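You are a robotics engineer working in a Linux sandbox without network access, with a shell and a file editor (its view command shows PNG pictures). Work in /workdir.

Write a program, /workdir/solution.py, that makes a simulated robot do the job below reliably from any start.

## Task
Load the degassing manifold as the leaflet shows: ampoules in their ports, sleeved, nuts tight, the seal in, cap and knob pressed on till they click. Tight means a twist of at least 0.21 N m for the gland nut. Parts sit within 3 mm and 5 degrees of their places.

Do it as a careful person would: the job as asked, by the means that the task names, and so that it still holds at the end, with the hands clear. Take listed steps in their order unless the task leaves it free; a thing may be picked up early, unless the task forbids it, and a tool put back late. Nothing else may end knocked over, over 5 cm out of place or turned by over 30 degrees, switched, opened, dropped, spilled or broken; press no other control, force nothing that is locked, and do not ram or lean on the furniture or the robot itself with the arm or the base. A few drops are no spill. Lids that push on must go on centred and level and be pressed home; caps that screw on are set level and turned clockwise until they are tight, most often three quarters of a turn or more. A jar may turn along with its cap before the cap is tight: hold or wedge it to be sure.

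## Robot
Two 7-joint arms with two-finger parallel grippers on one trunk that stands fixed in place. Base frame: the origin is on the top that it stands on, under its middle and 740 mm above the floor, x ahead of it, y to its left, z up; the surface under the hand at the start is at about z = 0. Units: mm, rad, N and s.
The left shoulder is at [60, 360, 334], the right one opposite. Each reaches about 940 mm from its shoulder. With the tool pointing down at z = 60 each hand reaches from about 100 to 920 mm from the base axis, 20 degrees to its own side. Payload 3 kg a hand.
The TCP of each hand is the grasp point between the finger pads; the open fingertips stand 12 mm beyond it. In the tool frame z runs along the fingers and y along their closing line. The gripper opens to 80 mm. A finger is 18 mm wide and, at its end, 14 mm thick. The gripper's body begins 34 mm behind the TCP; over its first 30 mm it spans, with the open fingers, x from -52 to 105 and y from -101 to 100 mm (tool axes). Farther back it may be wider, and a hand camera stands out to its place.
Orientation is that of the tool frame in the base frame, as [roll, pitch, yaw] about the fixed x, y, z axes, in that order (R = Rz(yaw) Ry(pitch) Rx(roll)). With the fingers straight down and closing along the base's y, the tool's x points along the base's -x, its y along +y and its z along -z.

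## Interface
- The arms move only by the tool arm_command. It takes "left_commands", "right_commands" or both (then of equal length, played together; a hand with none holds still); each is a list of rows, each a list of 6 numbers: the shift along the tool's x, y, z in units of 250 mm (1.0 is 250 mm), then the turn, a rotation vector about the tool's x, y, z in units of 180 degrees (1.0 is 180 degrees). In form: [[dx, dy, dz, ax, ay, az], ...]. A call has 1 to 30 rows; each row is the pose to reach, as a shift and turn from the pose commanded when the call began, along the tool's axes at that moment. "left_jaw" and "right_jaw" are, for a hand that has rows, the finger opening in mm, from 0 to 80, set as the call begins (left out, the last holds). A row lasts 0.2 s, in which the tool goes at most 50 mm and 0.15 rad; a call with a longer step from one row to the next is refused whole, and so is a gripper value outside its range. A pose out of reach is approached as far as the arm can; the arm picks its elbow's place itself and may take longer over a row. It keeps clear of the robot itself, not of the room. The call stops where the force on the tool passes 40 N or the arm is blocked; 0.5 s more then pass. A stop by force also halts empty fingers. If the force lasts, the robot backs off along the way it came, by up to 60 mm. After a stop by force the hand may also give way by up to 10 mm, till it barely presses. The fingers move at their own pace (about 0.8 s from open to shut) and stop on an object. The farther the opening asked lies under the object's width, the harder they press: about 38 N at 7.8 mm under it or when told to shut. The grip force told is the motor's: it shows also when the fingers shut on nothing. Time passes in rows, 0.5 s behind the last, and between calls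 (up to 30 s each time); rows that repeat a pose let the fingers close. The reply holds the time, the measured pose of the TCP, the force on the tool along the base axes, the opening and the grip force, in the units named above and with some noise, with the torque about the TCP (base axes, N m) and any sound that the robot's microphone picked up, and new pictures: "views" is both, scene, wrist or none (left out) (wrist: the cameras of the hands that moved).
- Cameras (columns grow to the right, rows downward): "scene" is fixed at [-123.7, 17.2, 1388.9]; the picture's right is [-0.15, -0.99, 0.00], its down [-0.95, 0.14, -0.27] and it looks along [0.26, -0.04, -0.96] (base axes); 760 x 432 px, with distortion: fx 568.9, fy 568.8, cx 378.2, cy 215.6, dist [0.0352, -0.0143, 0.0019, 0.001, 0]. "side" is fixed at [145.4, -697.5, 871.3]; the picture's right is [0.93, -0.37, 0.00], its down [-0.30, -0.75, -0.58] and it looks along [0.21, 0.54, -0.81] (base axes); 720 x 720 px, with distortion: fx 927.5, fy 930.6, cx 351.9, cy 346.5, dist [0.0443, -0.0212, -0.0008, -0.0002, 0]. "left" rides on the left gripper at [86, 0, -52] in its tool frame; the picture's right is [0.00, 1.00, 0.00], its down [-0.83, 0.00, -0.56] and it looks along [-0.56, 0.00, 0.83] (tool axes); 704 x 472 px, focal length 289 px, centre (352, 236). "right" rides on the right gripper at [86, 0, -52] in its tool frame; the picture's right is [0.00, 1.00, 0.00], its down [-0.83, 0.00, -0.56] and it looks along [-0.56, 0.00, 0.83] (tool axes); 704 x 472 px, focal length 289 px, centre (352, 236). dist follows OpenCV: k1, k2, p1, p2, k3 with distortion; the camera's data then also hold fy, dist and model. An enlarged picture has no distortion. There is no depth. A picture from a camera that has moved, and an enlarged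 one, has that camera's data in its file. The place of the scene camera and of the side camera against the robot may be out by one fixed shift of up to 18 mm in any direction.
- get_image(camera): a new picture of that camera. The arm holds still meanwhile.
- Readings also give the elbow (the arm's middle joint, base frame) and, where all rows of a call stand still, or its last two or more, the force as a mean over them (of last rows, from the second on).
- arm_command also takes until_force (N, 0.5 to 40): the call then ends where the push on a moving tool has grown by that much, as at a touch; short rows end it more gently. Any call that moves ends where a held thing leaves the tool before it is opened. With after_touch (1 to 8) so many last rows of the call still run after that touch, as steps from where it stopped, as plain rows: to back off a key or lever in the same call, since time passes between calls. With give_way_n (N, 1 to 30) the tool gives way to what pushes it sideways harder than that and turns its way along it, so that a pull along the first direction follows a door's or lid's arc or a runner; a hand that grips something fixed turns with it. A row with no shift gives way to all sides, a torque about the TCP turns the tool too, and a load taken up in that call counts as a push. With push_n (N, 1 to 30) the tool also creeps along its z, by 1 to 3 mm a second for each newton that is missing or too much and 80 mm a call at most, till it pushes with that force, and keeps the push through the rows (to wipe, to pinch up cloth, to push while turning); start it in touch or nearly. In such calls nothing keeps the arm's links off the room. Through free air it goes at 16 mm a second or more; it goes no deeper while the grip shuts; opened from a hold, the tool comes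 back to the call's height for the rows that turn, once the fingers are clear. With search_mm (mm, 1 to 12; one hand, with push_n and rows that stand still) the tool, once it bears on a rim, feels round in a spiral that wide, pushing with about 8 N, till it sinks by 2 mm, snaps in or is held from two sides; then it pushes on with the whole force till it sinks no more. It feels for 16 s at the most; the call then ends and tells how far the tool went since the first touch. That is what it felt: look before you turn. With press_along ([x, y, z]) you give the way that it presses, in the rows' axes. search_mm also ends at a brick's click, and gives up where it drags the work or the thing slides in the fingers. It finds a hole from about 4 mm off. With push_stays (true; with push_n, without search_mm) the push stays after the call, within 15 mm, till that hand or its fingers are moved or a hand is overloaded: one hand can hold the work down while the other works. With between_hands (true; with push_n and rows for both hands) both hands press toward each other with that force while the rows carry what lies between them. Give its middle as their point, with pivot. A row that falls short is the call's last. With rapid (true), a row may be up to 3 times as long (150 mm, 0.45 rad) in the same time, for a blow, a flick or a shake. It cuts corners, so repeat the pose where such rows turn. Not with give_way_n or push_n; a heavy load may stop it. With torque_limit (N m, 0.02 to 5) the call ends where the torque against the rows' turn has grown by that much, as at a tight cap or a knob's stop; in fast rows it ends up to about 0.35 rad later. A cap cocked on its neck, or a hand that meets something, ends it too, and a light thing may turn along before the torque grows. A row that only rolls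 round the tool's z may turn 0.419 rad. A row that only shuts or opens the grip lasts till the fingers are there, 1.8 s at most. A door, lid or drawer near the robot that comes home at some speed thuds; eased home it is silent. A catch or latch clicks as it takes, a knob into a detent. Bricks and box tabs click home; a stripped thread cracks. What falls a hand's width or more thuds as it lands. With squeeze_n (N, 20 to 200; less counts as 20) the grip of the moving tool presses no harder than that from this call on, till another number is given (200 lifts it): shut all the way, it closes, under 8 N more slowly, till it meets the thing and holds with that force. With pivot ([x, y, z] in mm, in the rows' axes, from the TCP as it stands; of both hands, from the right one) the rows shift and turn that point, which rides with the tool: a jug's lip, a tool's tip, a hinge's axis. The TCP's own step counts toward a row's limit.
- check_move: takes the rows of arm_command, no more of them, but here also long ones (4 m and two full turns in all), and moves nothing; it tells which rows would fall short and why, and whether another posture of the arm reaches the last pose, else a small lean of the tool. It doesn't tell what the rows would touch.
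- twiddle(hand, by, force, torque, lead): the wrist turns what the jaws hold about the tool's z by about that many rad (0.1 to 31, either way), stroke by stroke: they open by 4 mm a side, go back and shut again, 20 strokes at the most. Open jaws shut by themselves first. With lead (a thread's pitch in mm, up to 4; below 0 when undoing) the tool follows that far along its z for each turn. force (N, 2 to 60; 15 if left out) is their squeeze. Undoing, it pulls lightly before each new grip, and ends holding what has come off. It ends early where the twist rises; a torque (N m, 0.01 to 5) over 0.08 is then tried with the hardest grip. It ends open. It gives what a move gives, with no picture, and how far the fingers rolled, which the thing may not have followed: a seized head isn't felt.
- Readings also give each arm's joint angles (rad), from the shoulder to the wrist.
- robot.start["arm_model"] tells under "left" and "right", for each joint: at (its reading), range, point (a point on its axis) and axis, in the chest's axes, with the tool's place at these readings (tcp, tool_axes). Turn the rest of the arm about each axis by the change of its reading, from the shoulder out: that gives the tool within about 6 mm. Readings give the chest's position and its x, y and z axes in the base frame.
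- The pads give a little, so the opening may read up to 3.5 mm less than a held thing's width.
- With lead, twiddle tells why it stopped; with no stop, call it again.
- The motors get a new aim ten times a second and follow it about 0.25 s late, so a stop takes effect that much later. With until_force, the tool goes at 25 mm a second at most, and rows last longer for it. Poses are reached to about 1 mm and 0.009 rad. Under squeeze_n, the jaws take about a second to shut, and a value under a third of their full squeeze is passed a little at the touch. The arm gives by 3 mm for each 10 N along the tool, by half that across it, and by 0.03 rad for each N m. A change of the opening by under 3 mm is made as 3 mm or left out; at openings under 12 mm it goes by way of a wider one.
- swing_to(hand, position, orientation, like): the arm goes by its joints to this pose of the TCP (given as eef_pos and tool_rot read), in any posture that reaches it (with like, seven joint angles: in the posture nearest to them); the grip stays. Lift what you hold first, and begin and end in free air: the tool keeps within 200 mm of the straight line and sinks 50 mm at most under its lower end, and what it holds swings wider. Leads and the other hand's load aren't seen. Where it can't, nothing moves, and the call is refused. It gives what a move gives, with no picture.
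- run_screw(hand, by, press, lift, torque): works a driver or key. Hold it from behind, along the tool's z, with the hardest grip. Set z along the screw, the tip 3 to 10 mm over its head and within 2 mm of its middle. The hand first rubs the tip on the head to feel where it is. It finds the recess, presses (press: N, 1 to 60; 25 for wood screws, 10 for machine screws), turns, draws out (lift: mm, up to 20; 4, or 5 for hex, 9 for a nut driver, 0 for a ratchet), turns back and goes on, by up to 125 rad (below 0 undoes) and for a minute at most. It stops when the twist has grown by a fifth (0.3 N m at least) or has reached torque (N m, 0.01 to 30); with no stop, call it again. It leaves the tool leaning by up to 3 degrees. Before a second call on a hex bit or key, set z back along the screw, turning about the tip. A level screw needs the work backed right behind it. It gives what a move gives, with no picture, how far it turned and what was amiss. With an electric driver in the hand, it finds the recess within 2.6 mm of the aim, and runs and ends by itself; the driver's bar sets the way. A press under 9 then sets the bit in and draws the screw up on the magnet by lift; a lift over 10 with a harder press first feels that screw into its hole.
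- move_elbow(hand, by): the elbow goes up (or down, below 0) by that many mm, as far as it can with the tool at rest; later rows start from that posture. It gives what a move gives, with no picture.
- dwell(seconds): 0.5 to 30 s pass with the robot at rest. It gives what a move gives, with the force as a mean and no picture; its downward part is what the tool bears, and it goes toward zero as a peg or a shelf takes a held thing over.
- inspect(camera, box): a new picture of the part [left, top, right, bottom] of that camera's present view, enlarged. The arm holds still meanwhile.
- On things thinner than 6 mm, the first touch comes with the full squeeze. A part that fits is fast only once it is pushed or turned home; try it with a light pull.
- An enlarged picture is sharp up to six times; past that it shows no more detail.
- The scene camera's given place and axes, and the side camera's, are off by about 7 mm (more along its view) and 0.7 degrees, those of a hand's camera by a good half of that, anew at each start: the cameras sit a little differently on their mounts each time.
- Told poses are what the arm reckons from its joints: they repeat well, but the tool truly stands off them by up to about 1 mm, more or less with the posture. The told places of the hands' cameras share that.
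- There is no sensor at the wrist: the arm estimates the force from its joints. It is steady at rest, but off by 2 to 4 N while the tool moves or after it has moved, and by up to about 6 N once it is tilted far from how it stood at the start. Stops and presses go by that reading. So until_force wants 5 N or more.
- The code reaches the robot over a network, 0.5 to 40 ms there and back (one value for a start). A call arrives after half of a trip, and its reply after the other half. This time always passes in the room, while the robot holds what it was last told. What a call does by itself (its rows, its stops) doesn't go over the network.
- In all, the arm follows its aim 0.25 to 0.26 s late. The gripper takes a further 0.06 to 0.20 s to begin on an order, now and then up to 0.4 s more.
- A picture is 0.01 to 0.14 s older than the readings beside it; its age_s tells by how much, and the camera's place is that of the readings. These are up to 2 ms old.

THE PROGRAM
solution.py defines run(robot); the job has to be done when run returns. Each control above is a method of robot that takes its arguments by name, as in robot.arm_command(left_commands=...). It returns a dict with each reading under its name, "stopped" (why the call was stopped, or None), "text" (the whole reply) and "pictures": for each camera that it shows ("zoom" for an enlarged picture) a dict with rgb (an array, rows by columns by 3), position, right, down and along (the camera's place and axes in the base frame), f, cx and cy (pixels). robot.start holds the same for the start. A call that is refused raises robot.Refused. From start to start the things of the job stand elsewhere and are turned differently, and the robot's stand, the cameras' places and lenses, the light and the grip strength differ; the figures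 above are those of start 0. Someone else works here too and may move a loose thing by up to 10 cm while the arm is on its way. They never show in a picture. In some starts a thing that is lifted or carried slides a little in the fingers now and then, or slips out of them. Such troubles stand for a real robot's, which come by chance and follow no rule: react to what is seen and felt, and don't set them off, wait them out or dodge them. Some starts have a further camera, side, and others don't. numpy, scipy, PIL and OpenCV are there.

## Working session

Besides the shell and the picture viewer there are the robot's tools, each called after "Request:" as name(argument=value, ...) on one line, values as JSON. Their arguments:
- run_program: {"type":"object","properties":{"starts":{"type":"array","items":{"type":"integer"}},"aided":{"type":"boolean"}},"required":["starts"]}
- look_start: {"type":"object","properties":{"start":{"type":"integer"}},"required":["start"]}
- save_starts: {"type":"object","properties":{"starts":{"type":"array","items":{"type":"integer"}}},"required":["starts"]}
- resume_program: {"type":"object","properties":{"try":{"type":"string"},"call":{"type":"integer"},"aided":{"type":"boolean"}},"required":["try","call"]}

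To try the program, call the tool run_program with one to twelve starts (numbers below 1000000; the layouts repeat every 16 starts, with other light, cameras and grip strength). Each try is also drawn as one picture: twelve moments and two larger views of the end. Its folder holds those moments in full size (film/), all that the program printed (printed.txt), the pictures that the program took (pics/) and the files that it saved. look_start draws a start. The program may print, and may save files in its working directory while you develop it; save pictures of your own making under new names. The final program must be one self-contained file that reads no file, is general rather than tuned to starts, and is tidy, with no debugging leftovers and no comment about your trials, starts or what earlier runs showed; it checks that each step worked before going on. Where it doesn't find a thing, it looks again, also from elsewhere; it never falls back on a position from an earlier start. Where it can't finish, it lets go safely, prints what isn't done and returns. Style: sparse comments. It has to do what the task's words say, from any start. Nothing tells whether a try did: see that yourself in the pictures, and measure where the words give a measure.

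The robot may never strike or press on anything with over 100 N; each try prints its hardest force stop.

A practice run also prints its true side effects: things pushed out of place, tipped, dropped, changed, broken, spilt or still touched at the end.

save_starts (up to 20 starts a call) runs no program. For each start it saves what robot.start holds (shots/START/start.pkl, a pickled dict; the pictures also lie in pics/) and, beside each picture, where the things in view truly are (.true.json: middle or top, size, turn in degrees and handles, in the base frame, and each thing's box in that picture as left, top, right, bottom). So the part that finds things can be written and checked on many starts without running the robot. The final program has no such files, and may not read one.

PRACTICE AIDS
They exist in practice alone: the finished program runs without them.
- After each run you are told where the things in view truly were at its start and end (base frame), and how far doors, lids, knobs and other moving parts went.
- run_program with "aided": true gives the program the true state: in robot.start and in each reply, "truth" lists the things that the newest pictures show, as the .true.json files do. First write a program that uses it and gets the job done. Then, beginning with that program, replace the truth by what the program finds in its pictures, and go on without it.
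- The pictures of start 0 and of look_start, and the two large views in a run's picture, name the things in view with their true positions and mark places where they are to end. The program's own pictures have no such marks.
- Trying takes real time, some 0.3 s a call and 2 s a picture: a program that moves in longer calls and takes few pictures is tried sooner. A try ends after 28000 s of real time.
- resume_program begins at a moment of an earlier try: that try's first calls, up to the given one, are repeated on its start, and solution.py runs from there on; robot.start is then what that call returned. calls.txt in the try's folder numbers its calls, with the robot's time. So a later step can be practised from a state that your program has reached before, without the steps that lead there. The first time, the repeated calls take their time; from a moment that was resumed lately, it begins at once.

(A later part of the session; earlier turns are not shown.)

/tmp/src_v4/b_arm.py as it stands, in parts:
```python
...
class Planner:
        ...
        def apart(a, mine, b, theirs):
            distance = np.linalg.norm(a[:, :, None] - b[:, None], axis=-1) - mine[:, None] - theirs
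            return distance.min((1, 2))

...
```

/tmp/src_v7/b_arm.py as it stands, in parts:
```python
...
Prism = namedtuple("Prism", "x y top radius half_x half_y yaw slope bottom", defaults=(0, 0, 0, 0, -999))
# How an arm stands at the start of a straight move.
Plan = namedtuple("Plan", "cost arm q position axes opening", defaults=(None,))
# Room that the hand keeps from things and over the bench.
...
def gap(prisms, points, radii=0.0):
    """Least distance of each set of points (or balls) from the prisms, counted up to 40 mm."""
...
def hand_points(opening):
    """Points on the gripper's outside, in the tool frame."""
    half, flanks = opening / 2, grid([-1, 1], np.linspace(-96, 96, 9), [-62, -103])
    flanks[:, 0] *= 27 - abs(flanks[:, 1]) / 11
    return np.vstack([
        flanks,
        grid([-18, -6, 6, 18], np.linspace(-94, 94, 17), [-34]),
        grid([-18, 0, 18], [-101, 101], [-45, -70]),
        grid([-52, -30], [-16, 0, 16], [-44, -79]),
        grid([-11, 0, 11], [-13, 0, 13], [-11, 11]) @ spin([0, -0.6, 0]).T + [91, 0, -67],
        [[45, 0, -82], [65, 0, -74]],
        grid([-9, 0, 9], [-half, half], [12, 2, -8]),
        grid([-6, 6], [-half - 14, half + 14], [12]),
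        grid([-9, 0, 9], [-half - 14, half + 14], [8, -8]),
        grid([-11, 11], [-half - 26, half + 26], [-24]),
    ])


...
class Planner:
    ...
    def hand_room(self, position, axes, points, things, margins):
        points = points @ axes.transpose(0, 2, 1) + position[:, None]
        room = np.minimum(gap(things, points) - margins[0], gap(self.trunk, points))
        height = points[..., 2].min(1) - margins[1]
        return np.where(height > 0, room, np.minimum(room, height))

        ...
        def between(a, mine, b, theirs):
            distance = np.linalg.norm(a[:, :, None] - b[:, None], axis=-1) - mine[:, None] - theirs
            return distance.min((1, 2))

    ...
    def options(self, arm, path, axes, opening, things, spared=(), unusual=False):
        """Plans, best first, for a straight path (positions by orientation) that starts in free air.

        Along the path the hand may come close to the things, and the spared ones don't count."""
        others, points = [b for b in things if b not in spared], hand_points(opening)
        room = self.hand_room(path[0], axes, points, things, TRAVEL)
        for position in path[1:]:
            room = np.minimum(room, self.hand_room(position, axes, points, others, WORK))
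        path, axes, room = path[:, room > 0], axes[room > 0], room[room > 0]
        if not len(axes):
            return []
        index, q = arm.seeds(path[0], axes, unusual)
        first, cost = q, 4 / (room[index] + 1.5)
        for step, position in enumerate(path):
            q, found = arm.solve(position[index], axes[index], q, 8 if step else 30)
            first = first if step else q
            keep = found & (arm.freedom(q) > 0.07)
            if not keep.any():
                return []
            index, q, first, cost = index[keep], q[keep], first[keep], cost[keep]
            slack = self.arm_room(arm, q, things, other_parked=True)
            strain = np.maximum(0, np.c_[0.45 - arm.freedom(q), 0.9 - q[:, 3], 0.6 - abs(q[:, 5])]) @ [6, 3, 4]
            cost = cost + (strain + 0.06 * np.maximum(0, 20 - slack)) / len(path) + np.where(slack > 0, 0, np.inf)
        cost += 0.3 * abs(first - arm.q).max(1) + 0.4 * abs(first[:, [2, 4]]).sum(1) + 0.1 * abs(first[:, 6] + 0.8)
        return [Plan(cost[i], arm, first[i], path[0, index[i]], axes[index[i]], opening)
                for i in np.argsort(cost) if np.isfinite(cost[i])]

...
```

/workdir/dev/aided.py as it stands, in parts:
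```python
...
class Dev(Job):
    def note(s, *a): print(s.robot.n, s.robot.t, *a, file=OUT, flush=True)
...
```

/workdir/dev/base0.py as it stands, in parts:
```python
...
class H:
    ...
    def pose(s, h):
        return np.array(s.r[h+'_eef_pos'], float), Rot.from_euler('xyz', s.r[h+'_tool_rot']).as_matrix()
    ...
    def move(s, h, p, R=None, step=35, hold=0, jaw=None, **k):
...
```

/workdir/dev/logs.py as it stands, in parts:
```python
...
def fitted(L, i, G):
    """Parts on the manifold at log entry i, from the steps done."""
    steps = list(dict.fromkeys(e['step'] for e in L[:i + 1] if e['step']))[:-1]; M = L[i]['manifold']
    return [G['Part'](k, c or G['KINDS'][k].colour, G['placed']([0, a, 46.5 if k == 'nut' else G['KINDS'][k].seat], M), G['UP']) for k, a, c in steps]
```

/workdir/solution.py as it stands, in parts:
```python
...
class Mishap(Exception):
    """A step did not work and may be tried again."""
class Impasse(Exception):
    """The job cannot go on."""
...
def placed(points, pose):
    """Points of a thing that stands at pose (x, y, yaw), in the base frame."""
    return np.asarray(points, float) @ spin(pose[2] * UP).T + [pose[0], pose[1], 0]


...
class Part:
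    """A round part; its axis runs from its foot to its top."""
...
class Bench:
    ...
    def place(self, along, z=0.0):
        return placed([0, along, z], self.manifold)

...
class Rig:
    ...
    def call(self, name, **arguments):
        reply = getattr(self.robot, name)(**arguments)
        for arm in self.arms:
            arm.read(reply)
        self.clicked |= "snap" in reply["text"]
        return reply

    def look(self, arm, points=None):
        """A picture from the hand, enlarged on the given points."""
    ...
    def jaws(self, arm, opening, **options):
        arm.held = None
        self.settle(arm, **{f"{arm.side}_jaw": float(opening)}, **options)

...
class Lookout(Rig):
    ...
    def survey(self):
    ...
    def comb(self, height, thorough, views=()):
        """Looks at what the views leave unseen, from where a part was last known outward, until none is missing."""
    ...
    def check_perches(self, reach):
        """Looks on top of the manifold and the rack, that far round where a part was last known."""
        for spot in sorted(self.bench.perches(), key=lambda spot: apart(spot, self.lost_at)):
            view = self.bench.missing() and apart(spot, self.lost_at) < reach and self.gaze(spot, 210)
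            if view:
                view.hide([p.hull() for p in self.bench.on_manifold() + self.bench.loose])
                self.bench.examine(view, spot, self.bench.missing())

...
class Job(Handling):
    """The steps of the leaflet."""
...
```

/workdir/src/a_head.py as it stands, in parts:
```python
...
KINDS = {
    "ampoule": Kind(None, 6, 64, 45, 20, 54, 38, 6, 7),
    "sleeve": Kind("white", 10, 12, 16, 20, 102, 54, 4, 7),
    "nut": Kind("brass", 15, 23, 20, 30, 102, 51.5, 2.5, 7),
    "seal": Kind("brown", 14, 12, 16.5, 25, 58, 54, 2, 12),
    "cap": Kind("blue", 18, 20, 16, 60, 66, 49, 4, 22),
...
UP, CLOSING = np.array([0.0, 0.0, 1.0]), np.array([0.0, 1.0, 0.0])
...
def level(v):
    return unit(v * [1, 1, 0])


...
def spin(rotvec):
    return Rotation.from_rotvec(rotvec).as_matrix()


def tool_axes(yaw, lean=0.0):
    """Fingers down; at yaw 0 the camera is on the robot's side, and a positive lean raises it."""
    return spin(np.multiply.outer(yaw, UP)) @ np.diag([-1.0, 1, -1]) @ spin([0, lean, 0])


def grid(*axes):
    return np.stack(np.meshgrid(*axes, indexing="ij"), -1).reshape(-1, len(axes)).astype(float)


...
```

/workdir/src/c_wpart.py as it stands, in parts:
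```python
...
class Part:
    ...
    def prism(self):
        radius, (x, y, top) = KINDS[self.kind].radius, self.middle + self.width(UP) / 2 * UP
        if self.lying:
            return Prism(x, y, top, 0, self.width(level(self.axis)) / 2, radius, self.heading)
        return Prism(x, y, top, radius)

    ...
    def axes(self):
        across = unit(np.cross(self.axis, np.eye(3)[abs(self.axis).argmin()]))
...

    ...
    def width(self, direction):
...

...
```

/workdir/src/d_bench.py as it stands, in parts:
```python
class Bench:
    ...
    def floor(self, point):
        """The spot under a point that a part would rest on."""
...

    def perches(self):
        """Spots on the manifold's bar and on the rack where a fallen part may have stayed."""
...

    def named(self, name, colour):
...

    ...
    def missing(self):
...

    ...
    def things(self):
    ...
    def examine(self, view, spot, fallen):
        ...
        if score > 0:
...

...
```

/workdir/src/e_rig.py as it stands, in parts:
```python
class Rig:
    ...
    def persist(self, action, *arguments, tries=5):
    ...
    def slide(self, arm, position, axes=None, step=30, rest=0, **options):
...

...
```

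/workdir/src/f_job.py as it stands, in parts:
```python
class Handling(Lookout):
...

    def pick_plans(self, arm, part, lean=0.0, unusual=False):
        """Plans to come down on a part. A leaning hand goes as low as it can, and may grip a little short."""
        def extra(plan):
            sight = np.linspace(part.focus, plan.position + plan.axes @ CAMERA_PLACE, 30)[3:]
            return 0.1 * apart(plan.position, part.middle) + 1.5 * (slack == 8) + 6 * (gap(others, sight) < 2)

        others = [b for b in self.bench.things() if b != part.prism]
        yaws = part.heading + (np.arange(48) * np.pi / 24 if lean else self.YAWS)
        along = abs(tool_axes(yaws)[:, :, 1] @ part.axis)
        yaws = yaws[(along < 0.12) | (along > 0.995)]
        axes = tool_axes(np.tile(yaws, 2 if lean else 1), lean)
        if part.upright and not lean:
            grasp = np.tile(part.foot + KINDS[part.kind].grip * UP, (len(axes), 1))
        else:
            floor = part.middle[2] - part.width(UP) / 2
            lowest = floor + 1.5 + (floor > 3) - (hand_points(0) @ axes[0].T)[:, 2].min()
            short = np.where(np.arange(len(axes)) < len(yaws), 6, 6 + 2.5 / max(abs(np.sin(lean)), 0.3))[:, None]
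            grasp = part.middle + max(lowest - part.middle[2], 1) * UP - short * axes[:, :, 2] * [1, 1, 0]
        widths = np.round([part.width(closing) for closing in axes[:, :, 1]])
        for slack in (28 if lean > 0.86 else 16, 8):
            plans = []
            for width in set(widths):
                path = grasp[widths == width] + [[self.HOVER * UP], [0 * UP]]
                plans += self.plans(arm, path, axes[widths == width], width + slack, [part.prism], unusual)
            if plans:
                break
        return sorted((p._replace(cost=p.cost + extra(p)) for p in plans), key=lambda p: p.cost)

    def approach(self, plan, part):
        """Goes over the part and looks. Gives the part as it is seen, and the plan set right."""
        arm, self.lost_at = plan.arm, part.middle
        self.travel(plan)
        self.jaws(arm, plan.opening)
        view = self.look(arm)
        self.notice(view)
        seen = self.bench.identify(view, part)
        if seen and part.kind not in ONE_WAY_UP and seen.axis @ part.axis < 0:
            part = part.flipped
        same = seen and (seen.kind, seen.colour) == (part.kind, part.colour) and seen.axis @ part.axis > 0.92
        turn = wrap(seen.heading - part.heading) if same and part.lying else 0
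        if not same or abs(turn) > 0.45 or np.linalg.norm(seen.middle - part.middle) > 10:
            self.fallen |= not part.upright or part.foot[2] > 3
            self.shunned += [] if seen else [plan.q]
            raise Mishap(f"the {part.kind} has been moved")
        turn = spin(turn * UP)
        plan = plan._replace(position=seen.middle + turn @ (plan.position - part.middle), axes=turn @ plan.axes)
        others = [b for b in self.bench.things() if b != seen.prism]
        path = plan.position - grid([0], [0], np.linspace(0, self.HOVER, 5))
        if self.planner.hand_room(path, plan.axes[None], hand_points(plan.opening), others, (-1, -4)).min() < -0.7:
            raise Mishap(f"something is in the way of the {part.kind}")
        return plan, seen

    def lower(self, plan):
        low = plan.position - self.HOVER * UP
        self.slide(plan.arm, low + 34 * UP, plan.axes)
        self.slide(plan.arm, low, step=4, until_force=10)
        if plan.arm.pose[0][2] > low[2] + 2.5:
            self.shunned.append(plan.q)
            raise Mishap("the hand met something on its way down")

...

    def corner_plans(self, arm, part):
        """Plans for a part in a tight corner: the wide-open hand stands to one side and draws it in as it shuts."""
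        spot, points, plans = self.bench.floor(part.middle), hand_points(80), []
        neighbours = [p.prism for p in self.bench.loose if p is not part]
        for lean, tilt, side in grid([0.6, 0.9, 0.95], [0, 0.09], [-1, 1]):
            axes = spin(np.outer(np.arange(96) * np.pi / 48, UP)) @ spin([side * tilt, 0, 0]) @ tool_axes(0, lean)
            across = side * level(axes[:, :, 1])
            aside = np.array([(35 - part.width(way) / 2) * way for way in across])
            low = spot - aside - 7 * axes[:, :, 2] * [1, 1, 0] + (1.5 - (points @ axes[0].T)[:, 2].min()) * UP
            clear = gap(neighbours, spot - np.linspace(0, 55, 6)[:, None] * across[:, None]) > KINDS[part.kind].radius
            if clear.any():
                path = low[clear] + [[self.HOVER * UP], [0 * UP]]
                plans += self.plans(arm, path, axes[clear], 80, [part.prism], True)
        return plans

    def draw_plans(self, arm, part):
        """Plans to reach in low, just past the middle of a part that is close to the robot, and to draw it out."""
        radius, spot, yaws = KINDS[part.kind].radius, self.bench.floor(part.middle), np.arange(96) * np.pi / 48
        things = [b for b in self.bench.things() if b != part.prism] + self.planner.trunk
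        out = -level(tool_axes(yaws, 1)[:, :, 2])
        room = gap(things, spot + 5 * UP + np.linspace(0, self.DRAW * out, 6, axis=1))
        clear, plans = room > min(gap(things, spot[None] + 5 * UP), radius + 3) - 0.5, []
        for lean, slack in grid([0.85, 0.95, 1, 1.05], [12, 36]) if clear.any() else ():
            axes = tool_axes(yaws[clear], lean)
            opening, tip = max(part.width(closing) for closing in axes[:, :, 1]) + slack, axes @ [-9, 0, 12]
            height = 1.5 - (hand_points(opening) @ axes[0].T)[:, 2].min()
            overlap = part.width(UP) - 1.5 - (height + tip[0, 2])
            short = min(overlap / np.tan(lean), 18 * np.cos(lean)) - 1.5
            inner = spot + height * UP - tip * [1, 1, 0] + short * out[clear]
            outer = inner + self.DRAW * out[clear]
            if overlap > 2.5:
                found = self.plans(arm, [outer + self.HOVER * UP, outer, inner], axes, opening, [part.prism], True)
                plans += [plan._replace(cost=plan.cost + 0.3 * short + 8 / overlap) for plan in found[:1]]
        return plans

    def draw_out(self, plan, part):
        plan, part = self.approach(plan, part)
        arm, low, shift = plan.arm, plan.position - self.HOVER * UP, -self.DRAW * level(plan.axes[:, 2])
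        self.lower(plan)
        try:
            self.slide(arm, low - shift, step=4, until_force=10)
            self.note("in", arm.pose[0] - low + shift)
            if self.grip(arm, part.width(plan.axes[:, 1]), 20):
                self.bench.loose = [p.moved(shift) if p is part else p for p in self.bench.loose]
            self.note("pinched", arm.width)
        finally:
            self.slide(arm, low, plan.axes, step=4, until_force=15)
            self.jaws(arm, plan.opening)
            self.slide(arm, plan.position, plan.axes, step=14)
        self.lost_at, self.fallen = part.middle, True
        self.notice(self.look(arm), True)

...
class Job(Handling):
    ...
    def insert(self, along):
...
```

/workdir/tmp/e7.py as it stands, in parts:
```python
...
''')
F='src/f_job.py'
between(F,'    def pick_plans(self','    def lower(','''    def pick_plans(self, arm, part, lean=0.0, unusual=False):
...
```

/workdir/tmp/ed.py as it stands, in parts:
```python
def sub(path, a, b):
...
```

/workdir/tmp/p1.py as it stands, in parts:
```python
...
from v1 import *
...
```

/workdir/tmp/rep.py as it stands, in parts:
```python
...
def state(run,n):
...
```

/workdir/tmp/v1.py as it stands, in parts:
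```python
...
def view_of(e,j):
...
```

```bash
cd /workdir && cat > tmp/p2.py <<'EOF'
import sys; sys.path.insert(0,'/workdir/tmp')
from v1 import *
j=state('048_start202',700); e=next(e for e in L if e['n']==748); v,_=view_of(e,j); b=j.bench; b.examine(v,b.perches()[4],b.missing()); p=b.named('seal','brown')[0]
print(p,p.middle,b.manifold)
old=j.planner.options
def opt(arm,path,axes,opening,things,spared=(),unusual=False):
    pts=g.hand_points(opening); others=[x for x in things if x not in spared]
    for k in range(len(axes)):
        r0=j.planner.hand_room(path[0][k:k+1],axes[k:k+1],pts,things,g.TRAVEL)[0]
        P=pts@axes[k].T+path[-1][k]; d=[(g.gap([x],P),x) for x in others]; d.sort(key=lambda t:t[0]); w=g.gap([d[0][1]],P[:,None]).argmin()
        if d[0][0]>-1.5: print('  lean',lean,'cl',round(np.degrees(np.arctan2(axes[k][1,1],axes[k][0,1]))),'open',opening,'hover',round(r0,1),'low',round(d[0][0],1),np.round(d[0][1][:4]),np.round(pts[w]))
    return []
j.planner.options=opt
for lean in (0,0.3,-0.3,0.6,0.75):
    j.pick_plans(j.arms[1],p,lean)
EOF
python3 tmp/p2.py | head -60
```

```text
<brown seal [241.2 316.6  44.1] [0.18 0.4  0.9 ]> [242.3  318.95  49.49] [236.17 200.1    0.  ]
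  lean 0 cl 156 open 44.0 hover -6.5 low 2.5 [236. 200.  38.   0.] [-9. 22. 12.]
  lean 0 cl -24 open 44.0 hover -6.5 low 0.0 [236. 293. 102.   6.] [-30.   0. -44.]
  lean 0 cl 171 open 45.0 hover -6.5 low 2.5 [236. 200.  38.   0.] [-9. 22. 12.]
  lean 0 cl -39 open 45.0 hover -6.5 low 0.1 [236. 293. 102.   6.] [-18.  12. -34.]
  lean 0 cl 141 open 45.0 hover -6.5 low 0.1 [236. 293. 102.   6.] [ 18. -12. -34.]
  lean 0 cl 156 open 36.0 hover -6.5 low 2.5 [236. 200.  38.   0.] [-9. 18. 12.]
  lean 0 cl -24 open 36.0 hover -6.5 low 0.0 [236. 293. 102.   6.] [-30.   0. -44.]
  lean 0 cl 171 open 37.0 hover -6.5 low 2.5 [236. 200.  38.   0.] [-9. 18. 12.]
  lean 0 cl -39 open 37.0 hover -6.5 low 0.1 [236. 293. 102.   6.] [-18.  12. -34.]
  lean 0 cl 141 open 37.0 hover -6.5 low 0.1 [236. 293. 102.   6.] [ 18. -12. -34.]
  lean 0.3 cl 156 open 44.0 hover -4.1 low 2.5 [236. 200.  38.   0.] [-9. 22. 12.]
  lean 0.3 cl -24 open 44.0 hover -11.2 low -0.5 [236. 293. 102.   6.] [-18.   0. -34.]
  lean 0.3 cl 156 open 44.0 hover -4.1 low 1.6 [236. 355.  58.  15.] [-9. 22. -8.]
  lean 0.3 cl -24 open 44.0 hover -11.2 low 1.1 [236. 293. 102.   6.] [-18.   0. -34.]
  lean 0.3 cl 164 open 45.0 hover -7.7 low 2.5 [236. 200.  38.   0.] [-9. 22. 12.]
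  lean 0.3 cl 171 open 45.0 hover -11.2 low 2.5 [236. 200.  38.   0.] [-9. 22. 12.]
  lean 0.3 cl -39 open 45.0 hover -11.2 low -1.0 [236. 293. 102.   6.] [-18.  12. -34.]
  lean 0.3 cl -31 open 45.0 hover -11.2 low -0.8 [236. 293. 102.   6.] [-18.  12. -34.]
  lean 0.3 cl 141 open 45.0 hover -0.3 low 0.3 [236. 355.  58.  15.] [-9. 22.  2.]
  lean 0.3 cl 149 open 45.0 hover -0.6 low 1.6 [236. 355.  58.  15.] [-9. 22. -8.]
  lean 0.3 cl 164 open 45.0 hover -7.7 low 2.5 [236. 200.  38.   0.] [-9. 22. 12.]
  lean 0.3 cl 171 open 45.0 hover -11.1 low 2.5 [236. 200.  38.   0.] [-9. 22. 12.]
  lean 0.3 cl -31 open 45.0 hover -11.2 low 0.5 [236. 293. 102.   6.] [ -6.  12. -34.]
  lean 0.3 cl -16 open 45.0 hover -11.0 low -0.9 [236. 293. 102.   6.] [-18.   0. -34.]
  lean 0.3 cl -9 open 45.0 hover -7.5 low -0.6 [236. 293. 102.   6.] [-18.   0. -34.]
  lean 0.3 cl 149 open 45.0 hover -0.6 low 0.4 [236. 355.  58.  15.] [-9. 22.  2.]
  lean 0.3 cl 156 open 36.0 hover -4.1 low 2.5 [236. 200.  38.   0.] [-9. 18. 12.]
  lean 0.3 cl -24 open 36.0 hover -11.2 low -0.5 [236. 293. 102.   6.] [-18.   0. -34.]
  lean 0.3 cl 156 open 36.0 hover -4.1 low 1.7 [236. 355.  58.  15.] [-9. 18. -8.]
  lean 0.3 cl -24 open 36.0 hover -11.2 low 1.1 [236. 293. 102.   6.] [-18.   0. -34.]
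  lean 0.3 cl 164 open 37.0 hover -7.7 low 2.5 [236. 200.  38.   0.] [-9. 18. 12.]
  lean 0.3 cl 171 open 37.0 hover -11.2 low 2.5 [236. 200.  38.   0.] [-9. 18. 12.]
  lean 0.3 cl -31 open 37.0 hover -11.2 low -0.8 [236. 293. 102.   6.] [-18.  12. -34.]
  lean 0.3 cl 141 open 37.0 hover -2.5 low 0.5 [236. 293.  70.  15.] [  9. -18.  12.]
  lean 0.3 cl 149 open 37.0 hover -0.6 low 1.8 [236. 355.  58.  15.] [-9. 18. -8.]
  lean 0.3 cl 164 open 37.0 hover -7.7 low 2.5 [236. 200.  38.   0.] [-9. 18. 12.]
  lean 0.3 cl 171 open 37.0 hover -11.1 low 2.5 [236. 200.  38.   0.] [-9. 18. 12.]
  lean 0.3 cl -31 open 37.0 hover -11.2 low -0.4 [236. 293.  70.  15.] [-9. 18. -8.]
  lean 0.3 cl -16 open 37.0 hover -11.0 low -0.9 [236. 293. 102.   6.] [-18.   0. -34.]
  lean 0.3 cl -9 open 37.0 hover -7.5 low -0.6 [236. 293. 102.   6.] [-18.   0. -34.]
  lean 0.3 cl 141 open 37.0 hover -0.3 low -0.5 [236. 355.  58.  15.] [-9. 32.  8.]
  lean 0.3 cl 149 open 37.0 hover -0.6 low 1.4 [236. 355.  58.  15.] [-9. 18.  2.]
  lean -0.3 cl 156 open 44.0 hover -11.2 low -0.5 [236. 293. 102.   6.] [ 18.   0. -34.]
  lean -0.3 cl -24 open 44.0 hover -4.1 low 2.5 [236. 200.  38.   0.] [  9. -22.  12.]
  lean -0.3 cl 156 open 44.0 hover -11.2 low 1.1 [236. 293. 102.   6.] [ 18.   0. -34.]
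  lean -0.3 cl -24 open 44.0 hover -4.1 low 1.6 [236. 355.  58.  15.] [  9. -22.  -8.]
  lean -0.3 cl -39 open 45.0 hover -0.3 low 0.3 [236. 355.  58.  15.] [  9. -22.   2.]
  lean -0.3 cl -31 open 45.0 hover -0.6 low 1.6 [236. 355.  58.  15.] [  9. -22.  -8.]
  lean -0.3 cl -16 open 45.0 hover -7.7 low 2.5 [236. 200.  38.   0.] [  9. -22.  12.]
  lean -0.3 cl -9 open 45.0 hover -11.2 low 2.5 [236. 200.  38.   0.] [  9. -22.  12.]
  lean -0.3 cl 141 open 45.0 hover -11.2 low -1.0 [236. 293. 102.   6.] [ 18. -12. -34.]
  lean -0.3 cl 149 open 45.0 hover -11.2 low -0.8 [236. 293. 102.   6.] [ 18. -12. -34.]
  lean -0.3 cl 164 open 45.0 hover -11.0 low -0.9 [236. 293. 102.   6.] [ 18.   0. -34.]
  lean -0.3 cl 171 open 45.0 hover -7.5 low -0.6 [236. 293. 102.   6.] [ 18.   0. -34.]
  lean -0.3 cl -31 open 45.0 hover -0.6 low 0.4 [236. 355.  58.  15.] [  9. -22.   2.]
  lean -0.3 cl -16 open 45.0 hover -7.7 low 2.5 [236. 200.  38.   0.] [  9. -22.  12.]
  lean -0.3 cl -9 open 45.0 hover -11.1 low 2.5 [236. 200.  38.   0.] [  9. -22.  12.]
  lean -0.3 cl 149 open 45.0 hover -11.2 low 0.5 [236. 293. 102.   6.] [  6. -12. -34.]
  lean -0.3 cl 156 open 36.0 hover -11.2 low -0.5 [236. 293. 102.   6.] [ 18.   0. -34.]Exception ignored on flushing sys.stdout:
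BrokenPipeError: [Errno 32] Broken pipe
```

```bash
cd /workdir && cat > tmp/e8.py <<'EOF'
import sys; sys.path.insert(0,'/workdir/tmp')
from ed import *
F='src/b_arm.py'
sub(F,'''# How an arm stands at the start of a straight move.
Plan = namedtuple("Plan", "cost arm q position axes opening", defaults=(None,))''','''# How an arm stands at the start of a straight move, and how far down that leads.
Plan = namedtuple("Plan", "cost arm q position axes opening drop", defaults=(None, 0))''')
sub(F,'axes[index[i]], opening)','axes[index[i]], opening, np.ptp(path[:, index[i], 2]))')
F='src/f_job.py'
sub(F,'''        widths = np.round([part.width(closing)''','''        beside = [p.prism.top for p in self.bench.fitted if apart(p.middle, part.middle) < 60]
        hover = max(self.HOVER, max(beside, default=0) + 32 - grasp[0, 2])
        widths = np.round([part.width(closing)''')
sub(F,'path = grasp[widths == width] + [[self.HOVER * UP], [0 * UP]]','path = grasp[widths == width] + [[hover * UP], [0 * UP]]')
sub(F,'np.linspace(0, self.HOVER, 5))','np.linspace(0, plan.drop, 9))')
sub(F,'''        low = plan.position - self.HOVER * UP
        self.slide(plan.arm, low + 34 * UP''','''        low = plan.position - plan.drop * UP
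        self.slide(plan.arm, low + 34 * UP''')
sub(F,'arm, low, shift = plan.arm, plan.position - self.HOVER * UP,','arm, low, shift = plan.arm, plan.position - plan.drop * UP,')
EOF
python3 tmp/e8.py; bash dev/build.sh log; python3 tmp/p1.py | tail -20; grep -n "np.linalg.norm(b - a, axis=1).max() / 30" src/e_rig.py
```

```text
1764 solution.py
0.0 []
0.0 []
0.3 []
0.3 []
-0.3 []
-0.3 []
-0.45 []
-0.45 []
0.6 []
0.6 []
0.75 []
0.75 []
0.85 []
0.85 []
0.9 []
0.9 []
-0.56 []
-0.56 []
0.95 []
0.95 []
110:        legs = [np.linspace(a, b, 2 + int(np.linalg.norm(b - a, axis=1).max() / 30))[1:]
```

```bash
cd /workdir && cat > tmp/p3.py <<'EOF'
import sys; sys.path.insert(0,'/workdir/tmp')
from v1 import *
j=state('048_start202',700); e=next(e for e in L if e['n']==748); v,_=view_of(e,j); b=j.bench; b.examine(v,b.perches()[4],b.missing()); p=b.named('seal','brown')[0]
old=j.planner.options
def opt(arm,path,axes,opening,things,spared=(),unusual=False):
    pts=g.hand_points(opening); others=[x for x in things if x not in spared]
    r0=j.planner.hand_room(path[0],axes,pts,things,g.TRAVEL); r=[j.planner.hand_room(q,axes,pts,others,g.WORK) for q in path[1:]]
    print(arm.side,lean,opening,np.round(path[:,0,2]),r0,np.array(r).T.round(1).tolist(),len(old(arm,path,axes,opening,things,spared,True)))
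    return []
j.planner.options=opt
for lean in (0,):
    for a in j.arms: j.pick_plans(a,p,lean)
EOF
python3 tmp/p3.py | head -60
```

```text
left 0 44.0 [134. 107.  80.  52.] [-1.69 -1.69] [[-7.2, -21.2, -21.2], [-7.2, -21.2, -21.2]] 0
left 0 45.0 [134. 107.  80.  52.] [-0.38  6.71 -0.38  6.71] [[-7.2, -19.9, -19.9], [-7.2, -12.8, -12.8], [-7.2, -19.9, -19.9], [-7.2, -12.8, -12.8]] 0
left 0 36.0 [134. 107.  80.  52.] [-1.69 -1.69] [[-7.2, -21.2, -21.2], [-7.2, -21.2, -21.2]] 0
left 0 37.0 [134. 107.  80.  52.] [-0.38  6.71 -0.38  6.71] [[-7.2, -19.9, -19.9], [-7.2, -12.8, -12.8], [-7.2, -19.9, -19.9], [-7.2, -12.8, -12.8]] 0
right 0 44.0 [134. 107.  80.  52.] [-1.69 -1.69] [[-7.2, -21.2, -21.2], [-7.2, -21.2, -21.2]] 0
right 0 45.0 [134. 107.  80.  52.] [-0.38  6.71 -0.38  6.71] [[-7.2, -19.9, -19.9], [-7.2, -12.8, -12.8], [-7.2, -19.9, -19.9], [-7.2, -12.8, -12.8]] 0
right 0 36.0 [134. 107.  80.  52.] [-1.69 -1.69] [[-7.2, -21.2, -21.2], [-7.2, -21.2, -21.2]] 0
right 0 37.0 [134. 107.  80.  52.] [-0.38  6.71 -0.38  6.71] [[-7.2, -19.9, -19.9], [-7.2, -12.8, -12.8], [-7.2, -19.9, -19.9], [-7.2, -12.8, -12.8]] 0
```

```bash
cd /workdir && cat > tmp/e9.py <<'EOF'
import sys; sys.path.insert(0,'/workdir/tmp')
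from ed import *
F='src/b_arm.py'
sub(F,'''        grid([-18, 0, 18], [-101, 101], [-45, -70]),
''','''        grid([-22, 22], np.linspace(-48, 48, 9), [-48]),
        grid([-18, 0, 18], [-101, 101], [-45, -70]),
''')
F='src/f_job.py'
sub(F,'''        beside = [p.prism.top for p in self.bench.fitted if apart(p.middle, part.middle) < 60]
        hover = max(self.HOVER, max(beside, default=0) + 32 - grasp[0, 2])
''','')
sub(F,'''                path = grasp[widths == width] + [[hover * UP], [0 * UP]]
''','''                path = self.descent(grasp[widths == width], part)
''')
sub(F,'''    def pick_plans(self''','''    def descent(self, ends, part):
        """The way down to a part, from over whatever stands next to it in the manifold."""
        top = max((p.prism.top for p in self.bench.fitted if apart(p.middle, part.middle) < 60), default=0)
        return ends + max(self.HOVER, top + 32 - ends[0, 2]) * UP, ends

    def pick_plans(self''')
between(F,'    def corner_plans(self','    def draw_plans(','''    def corner_plans(self, arm, part):
        """Plans for a part in a tight corner: the wide-open hand stands to one side and draws it in as it shuts."""
        spot, points, plans = self.bench.floor(part.middle), hand_points(80), []
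        neighbours = [p.prism for p in self.bench.loose if p is not part]
        others, shutting = [b for b in self.bench.things() if b != part.prism], hand_points(2 * KINDS[part.kind].radius)
        for lean, tilt, side in grid([0.6, 0.9, 0.95] + [0.15, 0.3, -0.3] * bool(spot[2]), [0, 0.09], [-1, 1]):
            axes = spin(np.outer(np.arange(96) * np.pi / 48, UP)) @ spin([side * tilt, 0, 0]) @ tool_axes(0, lean)
            across = side * level(axes[:, :, 1])
            aside = np.array([(35 - part.width(way) / 2) * way for way in across])
            height = 1.5 + bool(spot[2]) - (points @ axes[0].T)[:, 2].min()
            low = spot - aside - 7 * axes[:, :, 2] * [1, 1, 0] + height * UP
            clear = gap(neighbours, spot - np.linspace(0, 55, 6)[:, None] * across[:, None]) > KINDS[part.kind].radius
            clear &= gap(others, shutting @ axes.transpose(0, 2, 1) + low[:, None]) > 1
            if clear.any():
                plans += self.plans(arm, self.descent(low[clear], part), axes[clear], 80, [part.prism], True)
        return plans

''')
EOF
python3 tmp/e9.py; bash dev/build.sh log; cat > tmp/p4.py <<'EOF'
import sys; sys.path.insert(0,'/workdir/tmp')
from v1 import *
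j=state('048_start202',700); e=next(e for e in L if e['n']==748); v,_=view_of(e,j); b=j.bench; b.examine(v,b.perches()[4],b.missing()); p=b.named('seal','brown')[0]
for a in j.arms:
    t=time.time(); P=sorted(j.corner_plans(a,p),key=lambda p:p.cost); print(len(P),time.time()-t,*P[:4],sep='\n')
EOF
python3 tmp/p4.py
```

```text
1770 solution.py
123
1.0308892726898193
<left cost 4.7 at [264. 322. 134.] z [-0.16 -0.8  -0.58] y [-0.99  0.13  0.09] open 80>
<left cost 4.9 at [264. 322. 134.] z [-0.16 -0.77 -0.62] y [-0.99  0.13  0.09] open 80>
<left cost 4.9 at [264. 322. 134.] z [-0.16 -0.8  -0.58] y [-0.99  0.13  0.09] open 80>
<left cost 5.0 at [264. 322. 134.] z [-0.16 -0.8  -0.58] y [-0.99  0.13  0.09] open 80>
550
1.3391563892364502
<right cost 1.3 at [263. 314. 134.] z [-0.12 -0.12 -0.98] y [-0.96  0.26  0.09] open 80>
<right cost 1.3 at [263. 315. 134.] z [-0.16 -0.26 -0.95] y [-0.96  0.26  0.09] open 80>
<right cost 1.3 at [263. 313. 134.] z [-0.13 -0.11 -0.98] y [-0.94  0.32  0.09] open 80>
<right cost 1.3 at [263. 314. 134.] z [-0.12 -0.12 -0.98] y [-0.96  0.26  0.09] open 80>
```

```bash
cd /workdir && cat > tmp/body.py <<'EOF'
job.lost_at=job.working.pose[0]; job.fallen=True
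try:
    for _ in range(2):
        job.shunned,job.misses=[],0; job.persist(job.load,*job.to_do[0],tries=6); del job.to_do[0]
except Exception as e: print('FAILED',repr(e))
print(''.join(l[:230].rstrip()+'\n' for l in open('out.txt') if '  swing' not in l)[-4500:])
EOF
python3 dev/resume.py 048_start202 669 tmp/body.py
```

```text
(no output)
```

Request:
resume_program(try="048_start202", call=663)

```text
start 202: the program ran to its end; ended at 1095 s after 83 calls; force stops 0; side effects: none; picture: runs/049_start202/film.png
truly, at the start (base frame, mm): green banded ampoule middle [356.0, 179.0, 32.0], turned -90.0 degrees; seal sleeve middle [97.0, 222.0, 6.0], turned 103.0 degrees; red banded ampoule middle [356.0, 263.0, 32.0], turned -90.0 degrees; seal sleeve middle [357.0, 529.0, 6.0], turned 45.0 degrees; yellow banded ampoule middle [356.0, 137.0, 32.0], turned -90.0 degrees; seal sleeve middle [410.0, 415.0, 6.0], turned -24.0 degrees; blue banded ampoule middle [356.0, 221.0, 32.0], turned -90.0 degrees; seal sleeve middle [129.0, 264.0, 6.0], turned -39.0 degrees; gland nut middle [33.0, -153.0, 12.0], turned -130.0 degrees; gland nut middle [346.0, -84.0, 12.0], turned -67.0 degrees; gland nut middle [186.0, -193.0, 12.0], turned -111.0 degrees; gland nut middle [233.0, -100.0, 12.0], turned 61.0 degrees; port cap middle [419.0, 561.0, 10.0], turned -22.0 degrees; vent knob middle [127.0, 139.0, 9.0], turned -38.0 degrees; manifold leaflet middle [517.0, 115.0, 133.0], turned -94.0 degrees; ring binder middle [491.0, 800.0, 159.0], turned -90.0 degrees
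truly, at the end (base frame, mm): green banded ampoule middle [237.0, 292.0, 70.0], turned -81.0 degrees; seal sleeve middle [237.0, 292.0, 60.0], turned 6.0 degrees; red banded ampoule middle [237.0, 231.0, 70.0], turned -90.0 degrees; seal sleeve middle [236.0, 168.0, 60.0], turned 14.0 degrees; yellow banded ampoule middle [236.0, 169.0, 70.0], turned -90.0 degrees; seal sleeve middle [236.0, 107.0, 60.0], turned -24.0 degrees; blue banded ampoule middle [236.0, 107.0, 70.0], turned -106.0 degrees; seal sleeve middle [237.0, 230.0, 60.0], turned -36.0 degrees; gland nut middle [236.0, 231.0, 58.0], turned 163.0 degrees; gland nut middle [236.0, 293.0, 58.0], turned 20.0 degrees; gland nut middle [236.0, 169.0, 58.0], turned -20.0 degrees; gland nut middle [262.0, -118.0, 15.0], turned 60.0 degrees; port cap middle [236.0, 355.0, 59.0], turned 56.0 degrees; vent knob middle [127.0, 139.0, 9.0], turned -38.0 degrees; degassing manifold block middle [236.0, 200.0, 33.0], turned -90.0 degrees; manifold leaflet middle [517.0, 115.0, 133.0], turned -94.0 degrees
0 0 == load seal brown 155 0 cpu 1.1
0 0 gaze [274.77 376.79  12.  ] 280 [('seal', 'brown')]
2 973.5 swing_to ['heard: thud', 'stopped (right hand): the held thing left the tool; the commanded pose']
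8 980.4 MISHAP load 0 the seal has been moved
8 980.4 == load seal brown 155 1 cpu 4.3
8 980.4 gaze [261.39 247.69  12.  ] 280 [('seal', 'brown')]
11 983.7 free <brown seal [274.3 235.8  10. ] [0. 0. 1.]> <right cost 3.0 at [276. 236. 134.] z [-0.3   0.   -0.96] y [0. 1. 0.] open 44.0>
14 990.4 approach <brown seal [274.3 235.8  10. ] [0. 0. 1.]> <brown seal [274.  236.3  10. ] [0. 0. 1.]> <right cost 3.0 at [276. 236. 134.] z [-0.3   0.   -0.96] y [0. 1. 0.] open 44.0>
19 998.5 picked <brown seal [-3.3 -0.  16. ] [ 0.3   0.   -0.96]> 27.3
26 1010.0 put <brown seal [336.2 -24.9   0. ] [0. 0. 1.]> <right cost 0.7 at [338. -24.  71.] z [-0.29 -0.08 -0.96] y [-0.26  0.97  0.  ] open 43.3>
29 1012.1 approach <brown seal [336.2 -24.9   0. ] [0. 0. 1.]> <brown seal [336.4 -26.2   0. ] [0. 0. 1.]> <right cost 4.3 at [336. -26.  72.] z [ 0.  0. -1.] y [-0.26  0.97  0.  ] open 44.0>
34 1019.7 picked <brown seal [-0.2 -0.  16.4] [-0.  0. -1.]> 27.3
39 1026.6 aim <brown seal [ 0.2  0.1 16.5] [-0.  0. -1.]> [236.55 199.71   0.  ] [-0.43 -0.19  0.16]
41 1030.1 seated [-0.13  0.21 53.76] [-0.4, 0.0, 1.1] False
44 1032.2 verify 0.9776444680591455
44 1032.2 == load cap blue 155 0 cpu 13.1
44 1032.2 free <blue cap [417.2 561.3   0. ] [0. 0. 1.]> <left cost 0.9 at [419. 562.  71.] z [-0.26 -0.15 -0.96] y [-0.5   0.87  0.  ] open 52.0>
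49 1044.0 approach <blue cap [417.2 561.3   0. ] [0. 0. 1.]> <blue cap [418.6 561.2   0. ] [0. 0. 1.]> <left cost 0.9 at [420. 562.  71.] z [-0.26 -0.15 -0.96] y [-0.5   0.87  0.  ] open 52.0>
54 1050.8 picked <blue cap [-3.   0.  15.5] [ 0.3  -0.   -0.95]> 35.1
63 1065.5 put <blue cap [336.6 -50.3   0. ] [0. 0. 1.]> <left cost 0.9 at [338. -51.  71.] z [-0.29  0.08 -0.96] y [0.26 0.97 0.  ] open 51.1>
67 1072.6 approach <blue cap [336.6 -50.3   0. ] [0. 0. 1.]> <blue cap [336.6 -50.5   0. ] [0. 0. 1.]> <right cost 4.5 at [337. -50.  71.] z [ 0.  0. -1.] y [-0.26  0.97  0.  ] open 52.0>
72 1080.1 picked <blue cap [ 0.2 -0.  16.2] [-0.  0. -1.]> 35.4
77 1087.1 aim <blue cap [ 0.2  0.  16.3] [-0.  0. -1.]> [236.4  199.67   0.  ] [ 0.67 -0.48  0.11]
80 1092.6 arm_command ['heard: snap']
80 1092.6 seated [ 0.07  0.12 49.01] [0.4, -0.6, 0.9] True
83 1094.6 verify 0.9489178665593491
```

```bash
cd /workdir && cat dev/build.sh && cat > dev/drop.py <<'EOF'

RNG = np.random.default_rng()
DROPS = {('sleeve', 31), ('sleeve', -93), ('nut', 31), ('nut', -93), ('seal', 155), ('cap', 155), ('knob', -155)}
plain_insert, plain_search = Job.insert, Job.search
def insert(s, along):
    arm = s.working; key = (arm.held.kind, along)
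    if key in DROPS:
        DROPS.remove(key); kind = KINDS[key[0]]
        spot = placed([RNG.normal(0, 12), np.clip(along + RNG.choice([-1, 1]) * RNG.uniform(20, 45), -175, 175), (128 if kind.entry > 100 else 122) + kind.grip], s.bench.manifold)
        s.hover([arm], np.tile(spot, (24, 1)), tool_axes(s.YAWS))
        s.jaws(arm, 50); s.call('dwell', seconds=1.5); s.look(arm)
        s.note('DROP', key, np.round(spot - s.bench.place(0)))
        s.lost_at, s.fallen = arm.pose[0], True
        raise Mishap('dropped')
    return plain_insert(s, along)
Job.insert = insert
def search(s):
    for stage, (height, reach) in enumerate([(280, 60), (215, 1000)]):
        if s.bench.missing():
            s.comb(height, s.fallen or stage > 0); s.check_perches(reach)
    if s.bench.missing(): raise Impasse('cannot find')
    s.fallen = False
Job.search = search
def do(s):
    s.survey(); s.persist(s.clear_corners, tries=s.TRIES)
    while s.to_do:
        s.shunned, s.misses = [], 0
        try: s.persist(s.load, *s.to_do[0], tries=9)
        except (Mishap, Impasse) as e:
            name, colour, along = s.to_do[0]; s.note('GAVEUP', s.to_do[0], e); print('GAVEUP', s.to_do[0], e)
            for name, colour in s.bench.missing(): s.bench.fitted.append(Part(name, colour, np.array([3000., 0, 0]), UP))
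        del s.to_do[0]
Job.do = do
EOF
bash dev/build.sh log && cat dev/drop.py >> solution.py
```

```text
#!/bin/bash
cd /workdir
if [ -n "$1" ]; then cat src/[a-z]_*.py dev/$1.py > solution.py; else cat src/[a-z]_*.py | grep -v "self\.note(" > solution.py; fi
python3 -m py_compile solution.py; wc -l solution.py
1770 solution.py
```

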